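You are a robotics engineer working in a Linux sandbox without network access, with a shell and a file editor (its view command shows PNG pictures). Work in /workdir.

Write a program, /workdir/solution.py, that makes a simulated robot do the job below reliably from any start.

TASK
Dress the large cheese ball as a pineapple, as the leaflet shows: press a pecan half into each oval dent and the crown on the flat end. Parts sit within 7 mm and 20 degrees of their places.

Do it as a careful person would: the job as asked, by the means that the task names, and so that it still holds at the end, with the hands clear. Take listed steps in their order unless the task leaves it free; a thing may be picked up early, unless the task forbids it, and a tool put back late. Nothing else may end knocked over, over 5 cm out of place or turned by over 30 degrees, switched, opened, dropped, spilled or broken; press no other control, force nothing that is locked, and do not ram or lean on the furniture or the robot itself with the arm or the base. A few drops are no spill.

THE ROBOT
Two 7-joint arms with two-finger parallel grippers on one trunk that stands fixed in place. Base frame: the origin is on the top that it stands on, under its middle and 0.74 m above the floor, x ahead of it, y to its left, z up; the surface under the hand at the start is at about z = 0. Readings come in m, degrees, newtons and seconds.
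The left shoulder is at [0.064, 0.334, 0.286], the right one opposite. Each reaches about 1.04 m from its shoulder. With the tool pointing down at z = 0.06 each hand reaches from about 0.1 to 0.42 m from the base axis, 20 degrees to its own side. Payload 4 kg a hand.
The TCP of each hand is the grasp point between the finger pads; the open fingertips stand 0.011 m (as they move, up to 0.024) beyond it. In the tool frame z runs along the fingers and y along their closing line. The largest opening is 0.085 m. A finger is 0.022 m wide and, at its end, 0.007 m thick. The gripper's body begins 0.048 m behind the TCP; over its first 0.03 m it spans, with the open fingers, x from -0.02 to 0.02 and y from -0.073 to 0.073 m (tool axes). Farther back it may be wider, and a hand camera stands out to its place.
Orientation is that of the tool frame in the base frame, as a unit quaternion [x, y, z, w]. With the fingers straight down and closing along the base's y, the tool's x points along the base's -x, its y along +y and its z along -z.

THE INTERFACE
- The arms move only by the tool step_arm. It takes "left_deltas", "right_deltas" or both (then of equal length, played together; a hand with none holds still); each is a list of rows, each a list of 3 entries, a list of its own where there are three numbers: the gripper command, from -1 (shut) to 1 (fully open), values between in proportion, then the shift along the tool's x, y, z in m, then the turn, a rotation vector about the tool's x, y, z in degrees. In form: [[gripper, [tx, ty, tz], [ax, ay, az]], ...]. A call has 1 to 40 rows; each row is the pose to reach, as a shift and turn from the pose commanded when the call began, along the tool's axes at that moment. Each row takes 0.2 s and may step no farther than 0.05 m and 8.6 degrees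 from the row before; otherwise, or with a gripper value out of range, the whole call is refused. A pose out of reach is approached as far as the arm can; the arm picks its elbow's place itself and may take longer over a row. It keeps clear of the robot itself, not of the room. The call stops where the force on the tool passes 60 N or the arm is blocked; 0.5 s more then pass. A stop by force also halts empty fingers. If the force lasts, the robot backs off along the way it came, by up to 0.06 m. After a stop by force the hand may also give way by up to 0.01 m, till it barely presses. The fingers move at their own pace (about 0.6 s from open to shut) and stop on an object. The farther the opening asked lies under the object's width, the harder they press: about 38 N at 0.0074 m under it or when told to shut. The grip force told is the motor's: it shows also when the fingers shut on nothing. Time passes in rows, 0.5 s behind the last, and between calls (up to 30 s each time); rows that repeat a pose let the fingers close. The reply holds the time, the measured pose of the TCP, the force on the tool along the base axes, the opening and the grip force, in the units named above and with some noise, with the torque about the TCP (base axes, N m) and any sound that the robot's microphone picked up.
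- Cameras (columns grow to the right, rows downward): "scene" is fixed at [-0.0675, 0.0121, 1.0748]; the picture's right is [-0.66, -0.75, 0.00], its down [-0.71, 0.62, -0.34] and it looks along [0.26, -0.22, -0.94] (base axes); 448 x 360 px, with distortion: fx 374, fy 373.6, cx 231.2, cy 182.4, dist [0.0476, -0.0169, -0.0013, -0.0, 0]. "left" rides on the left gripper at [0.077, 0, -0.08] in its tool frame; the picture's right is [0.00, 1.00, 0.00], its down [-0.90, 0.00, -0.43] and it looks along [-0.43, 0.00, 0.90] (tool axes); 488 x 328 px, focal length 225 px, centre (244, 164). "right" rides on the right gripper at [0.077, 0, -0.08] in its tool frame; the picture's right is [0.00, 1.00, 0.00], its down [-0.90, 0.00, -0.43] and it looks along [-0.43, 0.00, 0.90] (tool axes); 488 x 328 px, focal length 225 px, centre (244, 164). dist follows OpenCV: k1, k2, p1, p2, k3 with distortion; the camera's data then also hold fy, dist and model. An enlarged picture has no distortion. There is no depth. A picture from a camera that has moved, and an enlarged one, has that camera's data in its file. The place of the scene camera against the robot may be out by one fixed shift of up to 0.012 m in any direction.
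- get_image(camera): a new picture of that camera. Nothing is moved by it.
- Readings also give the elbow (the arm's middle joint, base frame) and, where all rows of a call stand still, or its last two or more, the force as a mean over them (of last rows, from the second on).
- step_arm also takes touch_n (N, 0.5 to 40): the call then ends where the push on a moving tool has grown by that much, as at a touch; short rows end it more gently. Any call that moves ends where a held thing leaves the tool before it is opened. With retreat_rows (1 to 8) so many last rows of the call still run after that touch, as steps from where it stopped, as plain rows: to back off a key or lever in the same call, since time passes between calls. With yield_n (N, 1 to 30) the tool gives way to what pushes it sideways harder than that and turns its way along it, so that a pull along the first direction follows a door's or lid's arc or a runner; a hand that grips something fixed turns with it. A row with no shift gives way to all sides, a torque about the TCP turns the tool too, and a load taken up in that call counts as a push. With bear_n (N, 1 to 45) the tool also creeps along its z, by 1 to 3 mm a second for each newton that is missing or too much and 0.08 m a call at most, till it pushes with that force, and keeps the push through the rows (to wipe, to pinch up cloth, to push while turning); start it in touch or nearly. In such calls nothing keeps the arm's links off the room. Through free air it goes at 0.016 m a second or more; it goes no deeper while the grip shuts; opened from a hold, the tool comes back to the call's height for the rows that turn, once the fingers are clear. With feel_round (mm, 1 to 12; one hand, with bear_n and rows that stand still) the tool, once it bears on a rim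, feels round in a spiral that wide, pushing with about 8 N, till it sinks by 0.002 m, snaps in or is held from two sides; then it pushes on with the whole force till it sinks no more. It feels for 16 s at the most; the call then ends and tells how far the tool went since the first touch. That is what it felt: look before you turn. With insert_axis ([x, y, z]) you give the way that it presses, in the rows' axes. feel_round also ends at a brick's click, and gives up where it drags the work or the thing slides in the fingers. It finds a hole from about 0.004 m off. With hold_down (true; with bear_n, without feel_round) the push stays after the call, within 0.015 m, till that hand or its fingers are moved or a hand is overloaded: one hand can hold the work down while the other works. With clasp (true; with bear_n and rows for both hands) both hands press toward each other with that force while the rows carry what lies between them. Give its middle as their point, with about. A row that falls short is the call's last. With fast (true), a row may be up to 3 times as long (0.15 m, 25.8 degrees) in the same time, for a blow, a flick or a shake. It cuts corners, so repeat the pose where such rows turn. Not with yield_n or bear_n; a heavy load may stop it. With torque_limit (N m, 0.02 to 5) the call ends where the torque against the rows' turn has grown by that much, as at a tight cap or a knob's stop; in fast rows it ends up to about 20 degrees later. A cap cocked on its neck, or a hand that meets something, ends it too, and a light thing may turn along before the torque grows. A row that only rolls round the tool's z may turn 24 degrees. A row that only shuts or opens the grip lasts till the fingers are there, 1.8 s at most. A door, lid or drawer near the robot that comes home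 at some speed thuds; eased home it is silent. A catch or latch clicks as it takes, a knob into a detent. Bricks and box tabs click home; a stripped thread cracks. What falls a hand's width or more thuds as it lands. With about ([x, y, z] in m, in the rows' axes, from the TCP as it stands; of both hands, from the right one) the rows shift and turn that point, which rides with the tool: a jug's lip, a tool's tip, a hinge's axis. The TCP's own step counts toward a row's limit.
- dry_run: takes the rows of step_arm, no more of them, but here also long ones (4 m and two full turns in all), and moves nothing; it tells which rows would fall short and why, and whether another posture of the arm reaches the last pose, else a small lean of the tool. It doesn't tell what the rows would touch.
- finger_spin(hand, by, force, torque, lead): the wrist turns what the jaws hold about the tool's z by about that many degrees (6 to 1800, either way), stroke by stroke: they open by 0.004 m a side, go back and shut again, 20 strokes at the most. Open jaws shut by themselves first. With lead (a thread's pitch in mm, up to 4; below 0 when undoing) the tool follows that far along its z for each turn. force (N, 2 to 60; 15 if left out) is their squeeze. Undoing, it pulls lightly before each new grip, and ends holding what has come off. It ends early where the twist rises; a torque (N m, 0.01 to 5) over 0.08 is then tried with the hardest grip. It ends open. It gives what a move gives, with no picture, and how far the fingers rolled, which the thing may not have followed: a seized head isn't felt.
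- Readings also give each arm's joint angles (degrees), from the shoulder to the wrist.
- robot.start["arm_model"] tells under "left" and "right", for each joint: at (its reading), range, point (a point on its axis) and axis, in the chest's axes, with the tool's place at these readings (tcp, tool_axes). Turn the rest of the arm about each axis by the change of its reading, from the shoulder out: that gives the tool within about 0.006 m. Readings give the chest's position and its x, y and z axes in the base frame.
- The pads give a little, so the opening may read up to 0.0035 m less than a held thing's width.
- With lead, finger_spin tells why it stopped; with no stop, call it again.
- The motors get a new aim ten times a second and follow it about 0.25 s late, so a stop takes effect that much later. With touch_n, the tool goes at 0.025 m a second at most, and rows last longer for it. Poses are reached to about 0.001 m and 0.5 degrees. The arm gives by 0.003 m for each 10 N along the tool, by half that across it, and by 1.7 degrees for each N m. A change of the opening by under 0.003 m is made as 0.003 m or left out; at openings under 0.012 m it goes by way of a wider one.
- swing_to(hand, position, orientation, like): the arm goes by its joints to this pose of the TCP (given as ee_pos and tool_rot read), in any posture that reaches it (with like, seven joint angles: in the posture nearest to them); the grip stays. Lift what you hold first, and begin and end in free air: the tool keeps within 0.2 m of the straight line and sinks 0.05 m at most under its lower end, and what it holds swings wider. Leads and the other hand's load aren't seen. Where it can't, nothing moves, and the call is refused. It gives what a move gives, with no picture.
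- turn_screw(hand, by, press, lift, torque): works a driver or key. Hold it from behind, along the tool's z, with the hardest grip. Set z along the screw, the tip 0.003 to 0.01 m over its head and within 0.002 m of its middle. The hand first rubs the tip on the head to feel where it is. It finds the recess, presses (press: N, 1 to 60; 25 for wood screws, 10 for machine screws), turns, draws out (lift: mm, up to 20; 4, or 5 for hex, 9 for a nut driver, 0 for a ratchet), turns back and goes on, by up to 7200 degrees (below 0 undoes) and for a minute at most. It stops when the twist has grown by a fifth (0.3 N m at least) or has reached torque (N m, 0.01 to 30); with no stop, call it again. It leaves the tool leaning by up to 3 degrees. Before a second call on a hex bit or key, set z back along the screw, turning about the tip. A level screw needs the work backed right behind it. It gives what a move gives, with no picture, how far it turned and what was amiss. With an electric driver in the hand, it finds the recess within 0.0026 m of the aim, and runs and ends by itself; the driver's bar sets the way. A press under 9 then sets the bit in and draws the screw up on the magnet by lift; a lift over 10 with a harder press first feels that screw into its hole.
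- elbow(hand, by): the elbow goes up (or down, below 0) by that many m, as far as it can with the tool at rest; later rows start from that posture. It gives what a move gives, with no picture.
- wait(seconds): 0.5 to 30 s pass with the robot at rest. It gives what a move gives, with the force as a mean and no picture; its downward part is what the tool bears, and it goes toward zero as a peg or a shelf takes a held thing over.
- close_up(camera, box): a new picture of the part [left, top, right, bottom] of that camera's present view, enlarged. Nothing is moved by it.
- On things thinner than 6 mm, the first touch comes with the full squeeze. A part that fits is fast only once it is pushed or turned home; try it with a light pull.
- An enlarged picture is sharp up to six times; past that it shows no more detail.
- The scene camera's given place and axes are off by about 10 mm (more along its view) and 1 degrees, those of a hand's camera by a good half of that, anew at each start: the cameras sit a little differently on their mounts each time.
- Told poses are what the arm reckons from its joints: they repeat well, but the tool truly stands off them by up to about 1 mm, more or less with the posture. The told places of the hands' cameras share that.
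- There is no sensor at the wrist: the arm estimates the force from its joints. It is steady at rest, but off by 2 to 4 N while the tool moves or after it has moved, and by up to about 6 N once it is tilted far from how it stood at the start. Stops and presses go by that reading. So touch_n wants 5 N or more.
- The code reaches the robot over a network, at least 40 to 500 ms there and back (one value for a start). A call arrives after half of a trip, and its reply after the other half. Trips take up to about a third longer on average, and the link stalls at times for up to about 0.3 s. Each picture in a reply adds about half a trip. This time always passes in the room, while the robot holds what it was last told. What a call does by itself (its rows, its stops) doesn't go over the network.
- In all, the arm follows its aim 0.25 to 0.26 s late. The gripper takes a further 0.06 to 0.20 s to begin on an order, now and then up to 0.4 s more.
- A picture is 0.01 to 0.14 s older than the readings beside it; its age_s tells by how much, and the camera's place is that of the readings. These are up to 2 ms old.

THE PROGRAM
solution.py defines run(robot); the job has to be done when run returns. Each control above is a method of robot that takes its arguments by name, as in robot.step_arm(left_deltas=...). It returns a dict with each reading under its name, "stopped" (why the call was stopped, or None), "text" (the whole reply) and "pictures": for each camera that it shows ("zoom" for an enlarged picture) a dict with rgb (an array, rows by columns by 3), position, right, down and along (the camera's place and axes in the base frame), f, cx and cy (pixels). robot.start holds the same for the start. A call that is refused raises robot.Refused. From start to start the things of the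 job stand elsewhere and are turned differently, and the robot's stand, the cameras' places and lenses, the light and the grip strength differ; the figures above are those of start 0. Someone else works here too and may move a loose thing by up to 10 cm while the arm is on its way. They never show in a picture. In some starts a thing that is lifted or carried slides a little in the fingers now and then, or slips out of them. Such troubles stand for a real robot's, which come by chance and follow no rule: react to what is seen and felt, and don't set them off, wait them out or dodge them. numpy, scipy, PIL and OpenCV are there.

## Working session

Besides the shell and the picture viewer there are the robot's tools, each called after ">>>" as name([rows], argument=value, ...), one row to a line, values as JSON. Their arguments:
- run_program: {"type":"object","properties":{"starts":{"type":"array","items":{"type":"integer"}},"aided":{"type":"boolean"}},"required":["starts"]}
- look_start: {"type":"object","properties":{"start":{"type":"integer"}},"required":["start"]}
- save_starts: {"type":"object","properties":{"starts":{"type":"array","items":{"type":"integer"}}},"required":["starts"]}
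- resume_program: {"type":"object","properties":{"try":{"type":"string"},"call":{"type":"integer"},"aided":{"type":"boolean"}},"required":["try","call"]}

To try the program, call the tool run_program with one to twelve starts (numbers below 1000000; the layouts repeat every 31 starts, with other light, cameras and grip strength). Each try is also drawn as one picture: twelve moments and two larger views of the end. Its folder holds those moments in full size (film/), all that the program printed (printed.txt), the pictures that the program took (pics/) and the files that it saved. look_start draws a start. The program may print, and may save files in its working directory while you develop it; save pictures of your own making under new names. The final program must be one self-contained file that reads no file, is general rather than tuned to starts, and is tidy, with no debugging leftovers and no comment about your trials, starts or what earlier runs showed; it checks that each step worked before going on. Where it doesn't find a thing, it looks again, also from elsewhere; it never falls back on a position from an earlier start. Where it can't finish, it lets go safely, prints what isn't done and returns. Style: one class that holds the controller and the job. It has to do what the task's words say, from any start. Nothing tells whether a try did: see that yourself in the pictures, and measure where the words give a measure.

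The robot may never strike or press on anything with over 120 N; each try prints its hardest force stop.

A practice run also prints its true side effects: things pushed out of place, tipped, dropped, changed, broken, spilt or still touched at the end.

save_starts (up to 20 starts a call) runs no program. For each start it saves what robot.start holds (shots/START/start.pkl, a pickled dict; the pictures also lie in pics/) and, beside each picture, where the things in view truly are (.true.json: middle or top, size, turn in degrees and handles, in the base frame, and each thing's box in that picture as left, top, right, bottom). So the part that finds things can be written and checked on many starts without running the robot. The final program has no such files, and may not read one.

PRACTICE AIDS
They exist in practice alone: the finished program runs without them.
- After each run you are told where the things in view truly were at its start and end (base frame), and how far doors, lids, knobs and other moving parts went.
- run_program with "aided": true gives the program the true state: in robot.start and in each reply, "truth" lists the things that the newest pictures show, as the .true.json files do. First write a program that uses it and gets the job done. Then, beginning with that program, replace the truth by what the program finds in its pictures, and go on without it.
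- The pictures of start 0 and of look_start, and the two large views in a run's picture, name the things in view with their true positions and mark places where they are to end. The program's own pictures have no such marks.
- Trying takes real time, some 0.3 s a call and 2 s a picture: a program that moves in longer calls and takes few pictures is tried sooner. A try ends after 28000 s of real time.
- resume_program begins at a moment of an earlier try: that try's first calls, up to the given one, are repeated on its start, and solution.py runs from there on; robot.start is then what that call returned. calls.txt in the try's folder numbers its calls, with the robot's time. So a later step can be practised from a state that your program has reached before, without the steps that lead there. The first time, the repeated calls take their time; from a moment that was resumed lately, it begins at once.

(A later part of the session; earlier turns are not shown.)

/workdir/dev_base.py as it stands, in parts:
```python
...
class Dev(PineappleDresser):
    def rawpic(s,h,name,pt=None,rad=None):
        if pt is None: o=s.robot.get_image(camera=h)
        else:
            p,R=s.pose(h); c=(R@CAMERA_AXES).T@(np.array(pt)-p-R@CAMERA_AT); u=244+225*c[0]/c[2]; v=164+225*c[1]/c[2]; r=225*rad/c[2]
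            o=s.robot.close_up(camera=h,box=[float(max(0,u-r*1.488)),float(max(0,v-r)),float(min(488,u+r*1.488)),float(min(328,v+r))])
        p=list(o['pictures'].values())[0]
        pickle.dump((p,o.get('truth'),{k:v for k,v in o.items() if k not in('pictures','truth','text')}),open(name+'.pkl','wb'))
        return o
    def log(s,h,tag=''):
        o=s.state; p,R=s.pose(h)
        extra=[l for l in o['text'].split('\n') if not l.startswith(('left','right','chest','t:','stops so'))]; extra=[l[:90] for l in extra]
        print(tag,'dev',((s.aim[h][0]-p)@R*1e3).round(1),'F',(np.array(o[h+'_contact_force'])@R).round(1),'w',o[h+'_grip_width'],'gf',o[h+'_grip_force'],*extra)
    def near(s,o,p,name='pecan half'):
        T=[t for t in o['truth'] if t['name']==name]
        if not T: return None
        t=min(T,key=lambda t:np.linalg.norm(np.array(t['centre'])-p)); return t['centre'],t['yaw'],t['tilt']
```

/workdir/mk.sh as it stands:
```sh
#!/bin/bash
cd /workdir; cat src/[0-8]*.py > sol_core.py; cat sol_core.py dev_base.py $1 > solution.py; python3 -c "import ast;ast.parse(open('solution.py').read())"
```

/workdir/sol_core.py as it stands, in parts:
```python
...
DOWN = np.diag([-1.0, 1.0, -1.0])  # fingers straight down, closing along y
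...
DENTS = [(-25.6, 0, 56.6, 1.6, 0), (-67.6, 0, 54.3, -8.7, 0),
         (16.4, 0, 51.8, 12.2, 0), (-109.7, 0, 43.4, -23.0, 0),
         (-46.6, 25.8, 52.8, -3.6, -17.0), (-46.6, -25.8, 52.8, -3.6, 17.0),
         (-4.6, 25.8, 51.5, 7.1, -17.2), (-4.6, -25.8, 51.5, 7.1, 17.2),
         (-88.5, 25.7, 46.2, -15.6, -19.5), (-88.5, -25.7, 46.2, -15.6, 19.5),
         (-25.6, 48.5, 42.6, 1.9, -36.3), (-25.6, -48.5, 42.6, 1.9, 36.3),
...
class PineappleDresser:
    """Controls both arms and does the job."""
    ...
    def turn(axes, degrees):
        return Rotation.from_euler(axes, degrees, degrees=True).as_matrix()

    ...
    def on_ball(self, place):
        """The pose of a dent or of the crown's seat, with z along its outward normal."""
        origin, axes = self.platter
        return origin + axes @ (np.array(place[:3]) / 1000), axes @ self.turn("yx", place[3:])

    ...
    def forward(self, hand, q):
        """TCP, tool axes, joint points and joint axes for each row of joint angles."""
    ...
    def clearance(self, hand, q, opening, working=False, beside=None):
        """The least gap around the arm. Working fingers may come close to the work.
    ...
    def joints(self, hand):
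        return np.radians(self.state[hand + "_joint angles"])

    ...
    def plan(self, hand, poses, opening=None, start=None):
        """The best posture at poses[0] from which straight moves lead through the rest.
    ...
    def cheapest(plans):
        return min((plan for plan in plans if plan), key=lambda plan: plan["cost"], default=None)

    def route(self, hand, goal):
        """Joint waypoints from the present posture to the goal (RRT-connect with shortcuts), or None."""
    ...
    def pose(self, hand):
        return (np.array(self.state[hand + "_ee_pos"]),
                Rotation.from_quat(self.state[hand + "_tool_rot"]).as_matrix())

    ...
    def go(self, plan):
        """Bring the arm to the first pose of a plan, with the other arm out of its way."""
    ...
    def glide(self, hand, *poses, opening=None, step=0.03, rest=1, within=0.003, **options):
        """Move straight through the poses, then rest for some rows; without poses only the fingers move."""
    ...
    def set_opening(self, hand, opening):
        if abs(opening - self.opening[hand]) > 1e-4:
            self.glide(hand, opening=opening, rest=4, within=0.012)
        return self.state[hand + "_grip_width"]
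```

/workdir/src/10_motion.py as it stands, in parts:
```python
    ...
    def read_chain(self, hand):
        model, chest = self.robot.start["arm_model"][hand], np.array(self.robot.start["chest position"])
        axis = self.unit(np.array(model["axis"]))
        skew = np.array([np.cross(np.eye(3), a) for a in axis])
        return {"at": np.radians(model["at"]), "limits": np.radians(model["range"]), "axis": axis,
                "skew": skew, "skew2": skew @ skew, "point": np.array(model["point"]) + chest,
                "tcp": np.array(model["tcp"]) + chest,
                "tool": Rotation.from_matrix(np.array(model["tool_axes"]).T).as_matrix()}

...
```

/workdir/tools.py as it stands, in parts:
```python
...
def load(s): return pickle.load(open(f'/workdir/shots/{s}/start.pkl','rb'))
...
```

```bash
cd /workdir; head -16 runs/011_start0/calls.txt | tr '\n' ';'; echo; head -16 runs/008_start0/calls.txt | tr '\n' ';'; echo; head -5 runs/011_start0/printed.txt; python3 - <<'EOF'
import pickle
for n in ['r0','i5','r5','i34']:
    T=pickle.load(open(f'runs/011_start0/{n}.pkl','rb'))[1]
    print(n,[(t['centre'],t['tilt']) for t in T if 'crown' in t['name']])
EOF
```

```text
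1 1.8 s step_arm;2 5.0 s swing_to;3 6.5 s step_arm;4 8.1 s step_arm;5 9.5 s step_arm;6 11.1 s swing_to;7 13.6 s swing_to;8 15.0 s step_arm;9 16.6 s step_arm;10 17.9 s step_arm;11 19.8 s step_arm;12 21.2 s step_arm;13 21.3 s close_up;14 22.6 s step_arm;15 24.2 s step_arm;16 25.3 s step_arm;
1 1.8 s step_arm;2 5.1 s swing_to;3 6.5 s step_arm;4 8.1 s step_arm;5 9.6 s step_arm;6 11.1 s swing_to;7 13.6 s swing_to;8 13.7 s close_up;9 15.4 s step_arm;10 16.8 s step_arm;11 18.3 s step_arm;12 19.7 s step_arm;13 21.2 s step_arm;14 22.6 s step_arm;15 24.1 s step_arm;16 25.5 s step_arm;
  regrip dev [-0.   0.  -0.2] F [-1.   0.5 -0.7] w 0.0169 gf 8.1
  pull dev [ 0.1 -0.1 -0.2] F [-1.1  0.   0.2] w 0.0169 gf 7.7
   ([0.362, -0.198, 0.064], -92.0, 2)
press 5 dev [ 0.6  0.3 -0.4] F [-4.4  0.5 -4.3] w 0.0 gf 27.9
  tip height 9.09737359826493 chest axes: [[1.0, 0.0, 0.0001], [0.0, 1.0, 0.0], [-0.0001, 0.0, 1.0]]
r0 [([0.459, -0.427, 0.024], 78)]
i5 [([0.459, -0.427, 0.024], 78)]
r5 [([0.459, -0.427, 0.024], 78)]
i34 [([0.459, -0.427, 0.024], 78)]
```

View /workdir/runs/011_start0/film.png

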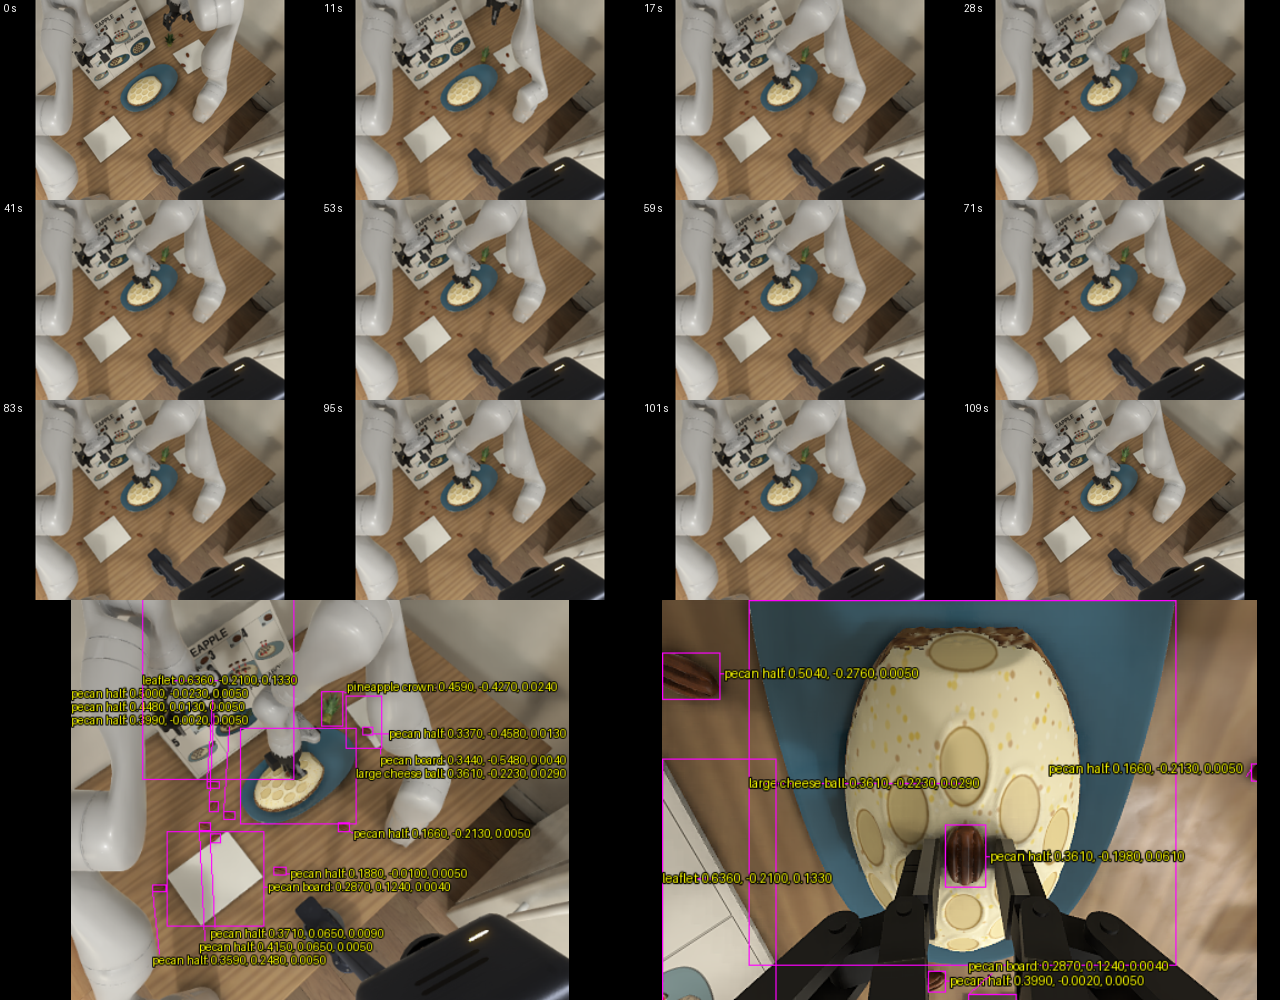

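```bash
cd /workdir; cat > t.py <<'EOF'
from tools import *
from sol_core import *
np.set_printoptions(precision=3,suppress=True,linewidth=150)
class Fake: pass
r=Fake(); r.start=load(0)
d=PineappleDresser(r); h='right'
d.leaflet=(np.array([.544,-.21,0]),np.eye(3)); d.platter=(np.array([.361,-.223,0]),d.turn('z',-92))
d.crown_axis=(np.array([.498,-.497,.02]),np.array([.498,-.497,.075]))
d.state=dict(d.state); d.state['right_joint angles']=[-11.5, 42.9, 32.5, 90.1, -26.6, 54.7, -102.6]; d.opening[h]=.015
c,Rd=d.on_ball(DENTS[0]); n=Rd[:,2]
pl=d.cheapest(d.plan(h,[(c+n*.08,R),(c+n*.024,R)]) for R in (Rd@DOWN,Rd@d.turn('z',180)@DOWN))
for i in range(3):
  w=d.route(h,pl['q']); print(np.degrees(w))
  path=[d.joints(h)]+w
  for a,b in zip(path,path[1:]):
    q=np.linspace(a,b,8); print(np.c_[d.forward(h,q)[0],d.clearance(h,q,.015)].round(3).tolist())
EOF
python3 t.py
```

```text
[[ -10.754   33.974   29.253   86.85   -23.395   68.485  -98.014]
 [  21.794   17.159    0.084  123.134   -2.362   39.08  -111.889]]
[[0.503, -0.594, 0.099, 0.043], [0.504, -0.584, 0.111, 0.039], [0.505, -0.575, 0.123, 0.035], [0.506, -0.567, 0.135, 0.034], [0.506, -0.558, 0.147, 0.037], [0.505, -0.549, 0.16, 0.042], [0.504, -0.541, 0.173, 0.049], [0.502, -0.532, 0.185, 0.059]]
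[[0.502, -0.532, 0.185, 0.059], [0.501, -0.476, 0.176, 0.046], [0.493, -0.42, 0.167, 0.063], [0.478, -0.367, 0.159, 0.102], [0.456, -0.317, 0.152, 0.099], [0.429, -0.272, 0.146, 0.074], [0.397, -0.233, 0.141, 0.056], [0.362, -0.2, 0.137, 0.047]]
[[  10.072    5.368   16.934  101.314    1.594   42.939  -98.513]
 [  21.794   17.159    0.084  123.134   -2.362   39.08  -111.889]]
[[0.503, -0.594, 0.099, 0.043], [0.52, -0.567, 0.134, 0.036], [0.534, -0.539, 0.169, 0.05], [0.545, -0.511, 0.204, 0.08], [0.553, -0.481, 0.24, 0.103], [0.558, -0.452, 0.276, 0.099], [0.559, -0.421, 0.313, 0.108], [0.556, -0.391, 0.349, 0.128]]
[[0.556, -0.391, 0.349, 0.128], [0.543, -0.354, 0.312, 0.121], [0.524, -0.319, 0.276, 0.121], [0.499, -0.287, 0.243, 0.127], [0.47, -0.258, 0.212, 0.138], [0.437, -0.234, 0.184, 0.104], [0.401, -0.215, 0.159, 0.071], [0.362, -0.2, 0.137, 0.047]]
[[  -5.966  -14.983   14.353  138.125  -20.967   23.192 -101.739]
 [  21.794   17.159    0.084  123.134   -2.362   39.08  -111.889]]
[[0.503, -0.594, 0.099, 0.043], [0.499, -0.567, 0.135, 0.034], [0.49, -0.538, 0.169, 0.044], [0.477, -0.509, 0.198, 0.069], [0.46, -0.479, 0.224, 0.099], [0.439, -0.451, 0.245, 0.129], [0.415, -0.424, 0.26, 0.139], [0.389, -0.399, 0.271, 0.114]]
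[[0.389, -0.399, 0.271, 0.114], [0.397, -0.368, 0.252, 0.122], [0.4, -0.337, 0.233, 0.13], [0.399, -0.307, 0.214, 0.135], [0.395, -0.278, 0.194, 0.111], [0.386, -0.25, 0.175, 0.088], [0.375, -0.224, 0.156, 0.066], [0.362, -0.2, 0.137, 0.047]]
```

```bash
cd /workdir; cat > dev2.py <<'EOF'
def run(robot):
    d=Dev(robot)
    print(robot.start['text'])
    o=d.rawpic('scene','s'); print(d.near(o,np.zeros(3),'pineapple crown'))
    o=d.rawpic('right','r'); print(d.near(o,np.zeros(3),'pineapple crown'))
EOF
sed -i 's/model, chest = self.robot.start\["arm_model"\]\[hand\]/model, chest = self.robot.start["arm_model"][hand]/' src/10_motion.py; cat > solution.py <<'EOF'
def run(robot):
    print(list(robot.start.keys()))
    for c in ('scene','right'):
        o=robot.get_image(camera=c); print([(t['centre'],t['tilt']) for t in o['truth'] if 'crown' in t['name']], o['right_ee_pos'], o['right_joint angles'])
EOF
```

```text
(no output)
```

>>> resume_program(try="runs/011_start0", call=5, aided=true)

```text
start 0: the program crashed; ended at 10 s after 1 calls; force stops 0; side effects: dress pecan5 is still touched; picture: runs/012_start0/film.png
truly, at the start (base frame, m): large cheese ball middle [0.361, -0.223, 0.029], turned -92.0 degrees; pecan half middle [0.399, -0.002, 0.005], turned -148.0 degrees; pecan half middle [0.337, -0.458, 0.013], turned 23.0 degrees; pecan half middle [0.371, 0.065, 0.009], turned -85.0 degrees; pecan half middle [0.166, -0.213, 0.005], turned -157.0 degrees; pecan half middle [0.448, 0.013, 0.005], turned 107.0 degrees; pecan half middle [0.503, -0.594, 0.005], turned -155.0 degrees; pecan half middle [0.415, 0.065, 0.005], turned 32.0 degrees; pecan half middle [0.504, -0.276, 0.005], turned -28.0 degrees; pecan half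 middle [0.359, 0.248, 0.005], turned 56.0 degrees; pecan half middle [0.5, -0.023, 0.005], turned 40.0 degrees; pecan half middle [0.188, -0.01, 0.005], turned 31.0 degrees; pecan half middle [0.37, -0.524, 0.013], turned -26.0 degrees; pineapple crown middle [0.498, -0.497, 0.05], turned 180.0 degrees; pecan board middle [0.344, -0.548, 0.004], turned -99.0 degrees; leaflet middle [0.636, -0.21, 0.133], turned -90.0 degrees
truly, at the end (base frame, m): large cheese ball middle [0.361, -0.223, 0.029], turned -92.0 degrees; pecan half middle [0.399, -0.002, 0.005], turned -148.0 degrees; pecan half middle [0.337, -0.458, 0.013], turned 23.0 degrees; pecan half middle [0.371, 0.065, 0.009], turned -85.0 degrees; pecan half middle [0.166, -0.213, 0.005], turned -157.0 degrees; pecan half middle [0.448, 0.013, 0.005], turned 107.0 degrees; pecan half middle [0.502, -0.594, 0.078], turned -155.0 degrees; pecan half middle [0.415, 0.065, 0.005], turned 32.0 degrees; pecan half middle [0.504, -0.276, 0.005], turned -28.0 degrees; pecan half middle [0.359, 0.248, 0.005], turned 56.0 degrees; pecan half middle [0.5, -0.023, 0.005], turned 40.0 degrees; pecan half middle [0.188, -0.01, 0.005], turned 31.0 degrees; pecan half middle [0.37, -0.524, 0.013], turned -26.0 degrees; pineapple crown middle [0.459, -0.427, 0.024], turned -157.0 degrees; pecan board middle [0.344, -0.548, 0.004], turned -99.0 degrees; leaflet middle [0.636, -0.21, 0.133], turned -90.0 degrees
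['stopped', 'text', 't', 'left_ee_pos', 'left_tool_rot', 'left_contact_force', 'left_torque', 'left_grip_width', 'left_grip_force', 'left_joint angles', 'left_elbow', 'right_ee_pos', 'right_tool_rot', 'right_contact_force', 'right_torque', 'right_grip_width', 'right_grip_force', 'right_joint angles', 'right_elbow', "right joints allow a turn about the tool's z of", 'chest position', 'chest axes', 'truth', 'pictures', 'arm_model']
Traceback (most recent call last):
  File "solution.py", line 4, in run
    o=robot.get_image(camera=c); print([(t['centre'],t['tilt']) for t in o['truth'] if 'crown' in t['name']], o['right_ee_pos'], o['right_joint angles'])
                                                                                                              ~^^^^^^^^^^^^^^^^
KeyError: 'right_ee_pos'
```

```bash
cd /workdir; cat > solution.py <<'EOF'
def run(robot):
    o=robot.get_image(camera='right'); print(list(o.keys()),[(t['centre'],t['tilt']) for t in o['truth'] if 'crown' in t['name']], robot.start['right_ee_pos'], robot.start['right_joint angles'])
EOF
```

```text
(no output)
```

>>> resume_program(try="runs/011_start0", call=2, aided=true)

```text
start 0: the program ran to its end; ended at 5 s after 1 calls; force stops 0; side effects: none; picture: runs/013_start0/film.png
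truly, at the start (base frame, m): large cheese ball middle [0.361, -0.223, 0.029], turned -92.0 degrees; pecan half middle [0.399, -0.002, 0.005], turned -148.0 degrees; pecan half middle [0.337, -0.458, 0.013], turned 23.0 degrees; pecan half middle [0.371, 0.065, 0.009], turned -85.0 degrees; pecan half middle [0.166, -0.213, 0.005], turned -157.0 degrees; pecan half middle [0.448, 0.013, 0.005], turned 107.0 degrees; pecan half middle [0.503, -0.594, 0.005], turned -155.0 degrees; pecan half middle [0.415, 0.065, 0.005], turned 32.0 degrees; pecan half middle [0.504, -0.276, 0.005], turned -28.0 degrees; pecan half middle [0.359, 0.248, 0.005], turned 56.0 degrees; pecan half middle [0.5, -0.023, 0.005], turned 40.0 degrees; pecan half middle [0.188, -0.01, 0.005], turned 31.0 degrees; pecan half middle [0.37, -0.524, 0.013], turned -26.0 degrees; pineapple crown middle [0.498, -0.497, 0.05], turned 180.0 degrees; pecan board middle [0.344, -0.548, 0.004], turned -99.0 degrees; leaflet middle [0.636, -0.21, 0.133], turned -90.0 degrees
truly, at the end (base frame, m): large cheese ball middle [0.361, -0.223, 0.029], turned -92.0 degrees; pecan half middle [0.399, -0.002, 0.005], turned -148.0 degrees; pecan half middle [0.337, -0.458, 0.013], turned 23.0 degrees; pecan half middle [0.371, 0.065, 0.009], turned -85.0 degrees; pecan half middle [0.166, -0.213, 0.005], turned -157.0 degrees; pecan half middle [0.448, 0.013, 0.005], turned 107.0 degrees; pecan half middle [0.503, -0.594, 0.005], turned -155.0 degrees; pecan half middle [0.415, 0.065, 0.005], turned 32.0 degrees; pecan half middle [0.504, -0.276, 0.005], turned -28.0 degrees; pecan half middle [0.359, 0.248, 0.005], turned 56.0 degrees; pecan half middle [0.5, -0.023, 0.005], turned 40.0 degrees; pecan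 half middle [0.188, -0.01, 0.005], turned 31.0 degrees; pecan half middle [0.37, -0.524, 0.013], turned -26.0 degrees; pineapple crown middle [0.459, -0.427, 0.024], turned -157.0 degrees; pecan board middle [0.344, -0.548, 0.004], turned -99.0 degrees; leaflet middle [0.636, -0.21, 0.133], turned -90.0 degrees
['stopped', 'text', 'taken', 'truth', 'pictures'] [([0.459, -0.427, 0.024], 78)] [0.5033, -0.5943, 0.0995] [-11.5, 43.0, 32.6, 89.9, -26.6, 54.9, -102.4]
```

```bash
cd /workdir; cat > dev1.py <<'EOF'
def run(robot):
    d=Dev(robot); h='right'
    d.leaflet=(np.array([.544,-.21,0]),np.eye(3)); d.platter=(np.array([.361,-.223,0]),d.turn('z',-92.3))
    d.crown_axis=(np.array([.498,-.497,.02]),np.array([.498,-.497,.075]))
    for k,(h,pc,yaw,di,zt,rel,F) in enumerate([('right',[.503,-.594,0],-155,10,.004,0,7),('right',[.37,-.524,.008],-26,12,.004,0,12),('left',[.359,.248,0],56,11,.004,0,16),('left',[.5,-.023,0],40,13,.004,0,21)]):
        pc=np.array(pc); d.set_opening(h,.034)
        c,Rd=d.on_ball(DENTS[di]); n=Rd[:,2]
        opts=[]
        for f in (0,180):
            R=d.turn('z',yaw+f)@DOWN; R2=Rd@d.turn('z',f+rel)@DOWN
            a=d.plan(h,[(pc+[0,0,.1],R),(pc+[0,0,.024+zt],R)]); b=d.plan(h,[(c+n*.08,R2),(c+n*.024,R2)],.018)
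            if a and b: opts.append(dict(a,cost=a['cost']+b['cost'],R2=R2))
        pl=d.cheapest(opts)
        if not pl: print('no plan',k); continue
        R=pl['R2']
        d.go(pl)
        d.glide(h,pl['poses'][1]); d.set_opening(h,.009); d.log(h,'grip'); d.glide(h,pl['poses'][0])
        pl=d.plan(h,[(c+n*.08,R),(c+n*.024,R)])
        d.go(pl)
        d.glide(h,(c+n*(.024+zt+.001),R),rest=3); d.log(h,'above')
        try: d.glide(h,rest=20,within=.03,bear_n=F)
        except Setback: pass
        d.log(h,'press'); print('  depth',((d.pose(h)[0]-c)@n-.024-zt)*1e3)
        d.state=robot.wait(seconds=.5); d.log(h,'wait')
        o=d.rawpic(h,f'i{k}',c,.03); print(d.near(o,c),c+n*.0045,d.near(o,c,'large cheese ball'))
        d.aim[h]=d.pose(h)
        d.set_opening(h,.022); d.log(h,'open')
        o=d.rawpic(h,f'o{k}',c,.03); print(d.near(o,c))
        d.glide(h,pl['poses'][0],within=.02)
        o=d.rawpic(h,f'r{k}',c,.03); print(d.near(o,c),c+n*.0045,d.state['t'])
EOF
./mk.sh dev1.py
```

```text
(no output)
```

>>> run_program(starts=[0], aided=true)

```text
start 0: the program crashed; ended at 21 s after 10 calls; force stops 0; side effects: dress pecan5 is still touched; picture: runs/014_start0/film.png
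truly, at the start (base frame, m): large cheese ball middle [0.361, -0.223, 0.029], turned -92.0 degrees; pecan half middle [0.399, -0.002, 0.005], turned -148.0 degrees; pecan half middle [0.337, -0.458, 0.013], turned 23.0 degrees; pecan half middle [0.371, 0.065, 0.009], turned -85.0 degrees; pecan half middle [0.166, -0.213, 0.005], turned -157.0 degrees; pecan half middle [0.448, 0.013, 0.005], turned 107.0 degrees; pecan half middle [0.503, -0.594, 0.005], turned -155.0 degrees; pecan half middle [0.415, 0.065, 0.005], turned 32.0 degrees; pecan half middle [0.504, -0.276, 0.005], turned -28.0 degrees; pecan half middle [0.359, 0.248, 0.005], turned 56.0 degrees; pecan half middle [0.5, -0.023, 0.005], turned 40.0 degrees; pecan half middle [0.188, -0.01, 0.005], turned 31.0 degrees; pecan half middle [0.37, -0.524, 0.013], turned -26.0 degrees; pineapple crown middle [0.498, -0.497, 0.05], turned 180.0 degrees; pecan board middle [0.344, -0.548, 0.004], turned -99.0 degrees; leaflet middle [0.636, -0.21, 0.133], turned -90.0 degrees
truly, at the end (base frame, m): large cheese ball middle [0.361, -0.223, 0.029], turned -92.0 degrees; pecan half middle [0.399, -0.002, 0.005], turned -148.0 degrees; pecan half middle [0.337, -0.458, 0.013], turned 23.0 degrees; pecan half middle [0.371, 0.065, 0.009], turned -85.0 degrees; pecan half middle [0.166, -0.213, 0.005], turned -157.0 degrees; pecan half middle [0.448, 0.013, 0.005], turned 107.0 degrees; pecan half middle [0.413, -0.2, 0.046], turned -93.0 degrees; pecan half middle [0.415, 0.065, 0.005], turned 32.0 degrees; pecan half middle [0.504, -0.276, 0.005], turned -28.0 degrees; pecan half middle [0.359, 0.248, 0.005], turned 56.0 degrees; pecan half middle [0.5, -0.023, 0.005], turned 40.0 degrees; pecan half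 middle [0.188, -0.01, 0.005], turned 31.0 degrees; pineapple crown middle [0.498, -0.497, 0.05], turned 180.0 degrees; leaflet middle [0.636, -0.21, 0.133], turned -90.0 degrees; pecan board middle [0.287, 0.124, 0.004], turned -92.0 degrees; pecan board middle [0.344, -0.548, 0.004], turned -99.0 degrees
grip dev [-0.1  0.4 -0.2] F [ 0.1  1.5 -1. ] w 0.0151 gf 23.2
Traceback (most recent call last):
  File "solution.py", line 509, in run
    d.glide(h,(c+n*(.024+zt+.001),R),rest=3); d.log(h,'above')
    ~~~~~~~^^^^^^^^^^^^^^^^^^^^^^^^^^^^^^^^^
  File "solution.py", line 463, in glide
    self.check_arrival(hand, within)
    ~~~~~~~~~~~~~~~~~~^^^^^^^^^^^^^^
  File "solution.py", line 399, in check_arrival
    raise Setback(f"the {hand} hand did not arrive: {self.state['stopped'] or 'it fell short'}")
<run_path>.Setback: the right hand did not arrive: stopped in row 5 (right hand): the held thing left the tool; the commanded pose is now the measured one
```

```bash
cd /workdir && ls && cat src/00_head.py src/05_init.py && cat dev_base.py dev1.py mk.sh
```

```text
M0.npy
base.py
dev1.py
dev2.py
dev_base.py
mk.sh
pics
plot_layouts.py
recon.py
recon2.py
runs
shots
sol_core.py
solution.py
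src
start0
t.py
tools.py
v
"""Dress the cheese ball as a pineapple: 14 pecan halves, row by row, then the crown.

Lengths are in metres. A pose is a pair (position, rotation matrix) in the base frame.
"""
import cv2
import numpy as np
from scipy.ndimage import map_coordinates
from scipy.optimize import least_squares
from scipy.spatial.transform import Rotation

HANDS = ("left", "right")
OTHER = {"left": "right", "right": "left"}
UP = np.array([0.0, 0.0, 1.0])
DOWN = np.diag([-1.0, 1.0, -1.0])  # fingers straight down, closing along y

# The hand.
FULL_OPENING = 0.085
CAMERA_AT = np.array([0.077, 0.0, -0.08])
CAMERA_AXES = Rotation.from_matrix(np.array([[0, 1, 0], [-0.9, 0, -0.43], [-0.43, 0, 0.9]]).T).as_matrix()
HAND_SPHERES = np.array([  # x, y, z, radius in the tool frame
    [0, 0, -0.078, 0.034], [0, 0.046, -0.088, 0.025], [0, -0.046, -0.088, 0.025],
    [0, 0, -0.128, 0.041], [0, 0, -0.165, 0.040], [0, 0, -0.205, 0.040], [0, 0, -0.250, 0.042],
    [0.080, 0, -0.104, 0.026], [-0.041, 0, -0.113, 0.024],
    [0.055, 0.024, -0.164, 0.028], [0.055, -0.024, -0.164, 0.028]])

# The mast of the robot's head, as capsules: one end, other end, radius.
MAST = [((0, 0, 0), (0, 0, 0.05), 0.054), ((-0.125, 0, 0.103), (0.075, 0, 0.103), 0.031),
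        ((0, 0, 0.11), (-0.16, 0, 0.80), 0.024), ((-0.16, -0.05, 0.95), (-0.16, 0.05, 0.95), 0.16)]

# The ball in the platter's frame (x towards the flat end), in the leaflet's order.
# Each dent: x, y, z in mm, then pitch and roll of its floor in degrees.
DENTS = [(-25.6, 0, 56.6, 1.6, 0), (-67.6, 0, 54.3, -8.7, 0),
         (16.4, 0, 51.8, 12.2, 0), (-109.7, 0, 43.4, -23.0, 0),
         (-46.6, 25.8, 52.8, -3.6, -17.0), (-46.6, -25.8, 52.8, -3.6, 17.0),
         (-4.6, 25.8, 51.5, 7.1, -17.2), (-4.6, -25.8, 51.5, 7.1, 17.2),
         (-88.5, 25.7, 46.2, -15.6, -19.5), (-88.5, -25.7, 46.2, -15.6, 19.5),
         (-25.6, 48.5, 42.6, 1.9, -36.3), (-25.6, -48.5, 42.6, 1.9, 36.3),
         (-67.4, 48.6, 39.6, -9.8, -38.8), (-67.4, -48.6, 39.6, -9.8, 38.8)]
DENT_RADII = (0.0165, 0.0100)
SEAT = (60.2, 0, 26.7, 57.0, 0)  # the round mark on the flat end
BALL_CENTRE = np.array([-0.032, 0.0, 0.012])
BALL_RADII = np.array([0.107, 0.068, 0.046])
PLATTER_RADII = np.array([0.18, 0.10])

# The leaflet leans back from its front edge; the wall stands behind it.
LEAFLET_WIDTH = 0.42
LEAFLET_LENGTH = 0.30
LEAFLET_LEAN = np.radians(28.3)
WALL_BEHIND_LEAFLET = 0.21


class Setback(Exception):
    """A step could not be done as planned."""


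class PineappleDresser:
    """Controls both arms and does the job."""

    def __init__(self, robot):
        self.robot = robot
        self.state = robot.start
        self.random = np.random.default_rng(1)
        self.chain = {hand: self.read_chain(hand) for hand in HANDS}
        self.aim = {hand: self.pose(hand) for hand in HANDS}
        self.opening = {hand: FULL_OPENING for hand in HANDS}
        self.mount_error = {hand: np.zeros(6) for hand in HANDS}
        self.leaflet = None  # pose of the middle of its front edge, x towards the wall
        self.platter = None  # pose of its middle on the table
        self.crown_axis = None  # both ends of the crown's core, for keeping clear of it


import pickle, time, traceback
np.set_printoptions(suppress=True,precision=4,linewidth=160)
class Dev(PineappleDresser):
    def rawpic(s,h,name,pt=None,rad=None):
        if pt is None: o=s.robot.get_image(camera=h)
        else:
            p,R=s.pose(h); c=(R@CAMERA_AXES).T@(np.array(pt)-p-R@CAMERA_AT); u=244+225*c[0]/c[2]; v=164+225*c[1]/c[2]; r=225*rad/c[2]
            o=s.robot.close_up(camera=h,box=[float(max(0,u-r*1.488)),float(max(0,v-r)),float(min(488,u+r*1.488)),float(min(328,v+r))])
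        p=list(o['pictures'].values())[0]
        pickle.dump((p,o.get('truth'),{k:v for k,v in o.items() if k not in('pictures','truth','text')}),open(name+'.pkl','wb'))
        return o
    def log(s,h,tag=''):
        o=s.state; p,R=s.pose(h)
        extra=[l for l in o['text'].split('\n') if not l.startswith(('left','right','chest','t:','stops so'))]; extra=[l[:90] for l in extra]
        print(tag,'dev',((s.aim[h][0]-p)@R*1e3).round(1),'F',(np.array(o[h+'_contact_force'])@R).round(1),'w',o[h+'_grip_width'],'gf',o[h+'_grip_force'],*extra)
    def near(s,o,p,name='pecan half'):
        T=[t for t in o['truth'] if t['name']==name]
        if not T: return None
        t=min(T,key=lambda t:np.linalg.norm(np.array(t['centre'])-p)); return t['centre'],t['yaw'],t['tilt']
def run(robot):
    d=Dev(robot); h='right'
    d.leaflet=(np.array([.544,-.21,0]),np.eye(3)); d.platter=(np.array([.361,-.223,0]),d.turn('z',-92.3))
    d.crown_axis=(np.array([.498,-.497,.02]),np.array([.498,-.497,.075]))
    for k,(h,pc,yaw,di,zt,rel,F) in enumerate([('right',[.503,-.594,0],-155,10,.004,0,7),('right',[.37,-.524,.008],-26,12,.004,0,12),('left',[.359,.248,0],56,11,.004,0,16),('left',[.5,-.023,0],40,13,.004,0,21)]):
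        pc=np.array(pc); d.set_opening(h,.034)
        c,Rd=d.on_ball(DENTS[di]); n=Rd[:,2]
        opts=[]
        for f in (0,180):
            R=d.turn('z',yaw+f)@DOWN; R2=Rd@d.turn('z',f+rel)@DOWN
            a=d.plan(h,[(pc+[0,0,.1],R),(pc+[0,0,.024+zt],R)]); b=d.plan(h,[(c+n*.08,R2),(c+n*.024,R2)],.018)
            if a and b: opts.append(dict(a,cost=a['cost']+b['cost'],R2=R2))
        pl=d.cheapest(opts)
        if not pl: print('no plan',k); continue
        R=pl['R2']
        d.go(pl)
        d.glide(h,pl['poses'][1]); d.set_opening(h,.009); d.log(h,'grip'); d.glide(h,pl['poses'][0])
        pl=d.plan(h,[(c+n*.08,R),(c+n*.024,R)])
        d.go(pl)
        d.glide(h,(c+n*(.024+zt+.001),R),rest=3); d.log(h,'above')
        try: d.glide(h,rest=20,within=.03,bear_n=F)
        except Setback: pass
        d.log(h,'press'); print('  depth',((d.pose(h)[0]-c)@n-.024-zt)*1e3)
        d.state=robot.wait(seconds=.5); d.log(h,'wait')
        o=d.rawpic(h,f'i{k}',c,.03); print(d.near(o,c),c+n*.0045,d.near(o,c,'large cheese ball'))
        d.aim[h]=d.pose(h)
        d.set_opening(h,.022); d.log(h,'open')
        o=d.rawpic(h,f'o{k}',c,.03); print(d.near(o,c))
        d.glide(h,pl['poses'][0],within=.02)
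        o=d.rawpic(h,f'r{k}',c,.03); print(d.near(o,c),c+n*.0045,d.state['t'])
#!/bin/bash
cd /workdir; cat src/[0-8]*.py > sol_core.py; cat sol_core.py dev_base.py $1 > solution.py; python3 -c "import ast;ast.parse(open('solution.py').read())"
```

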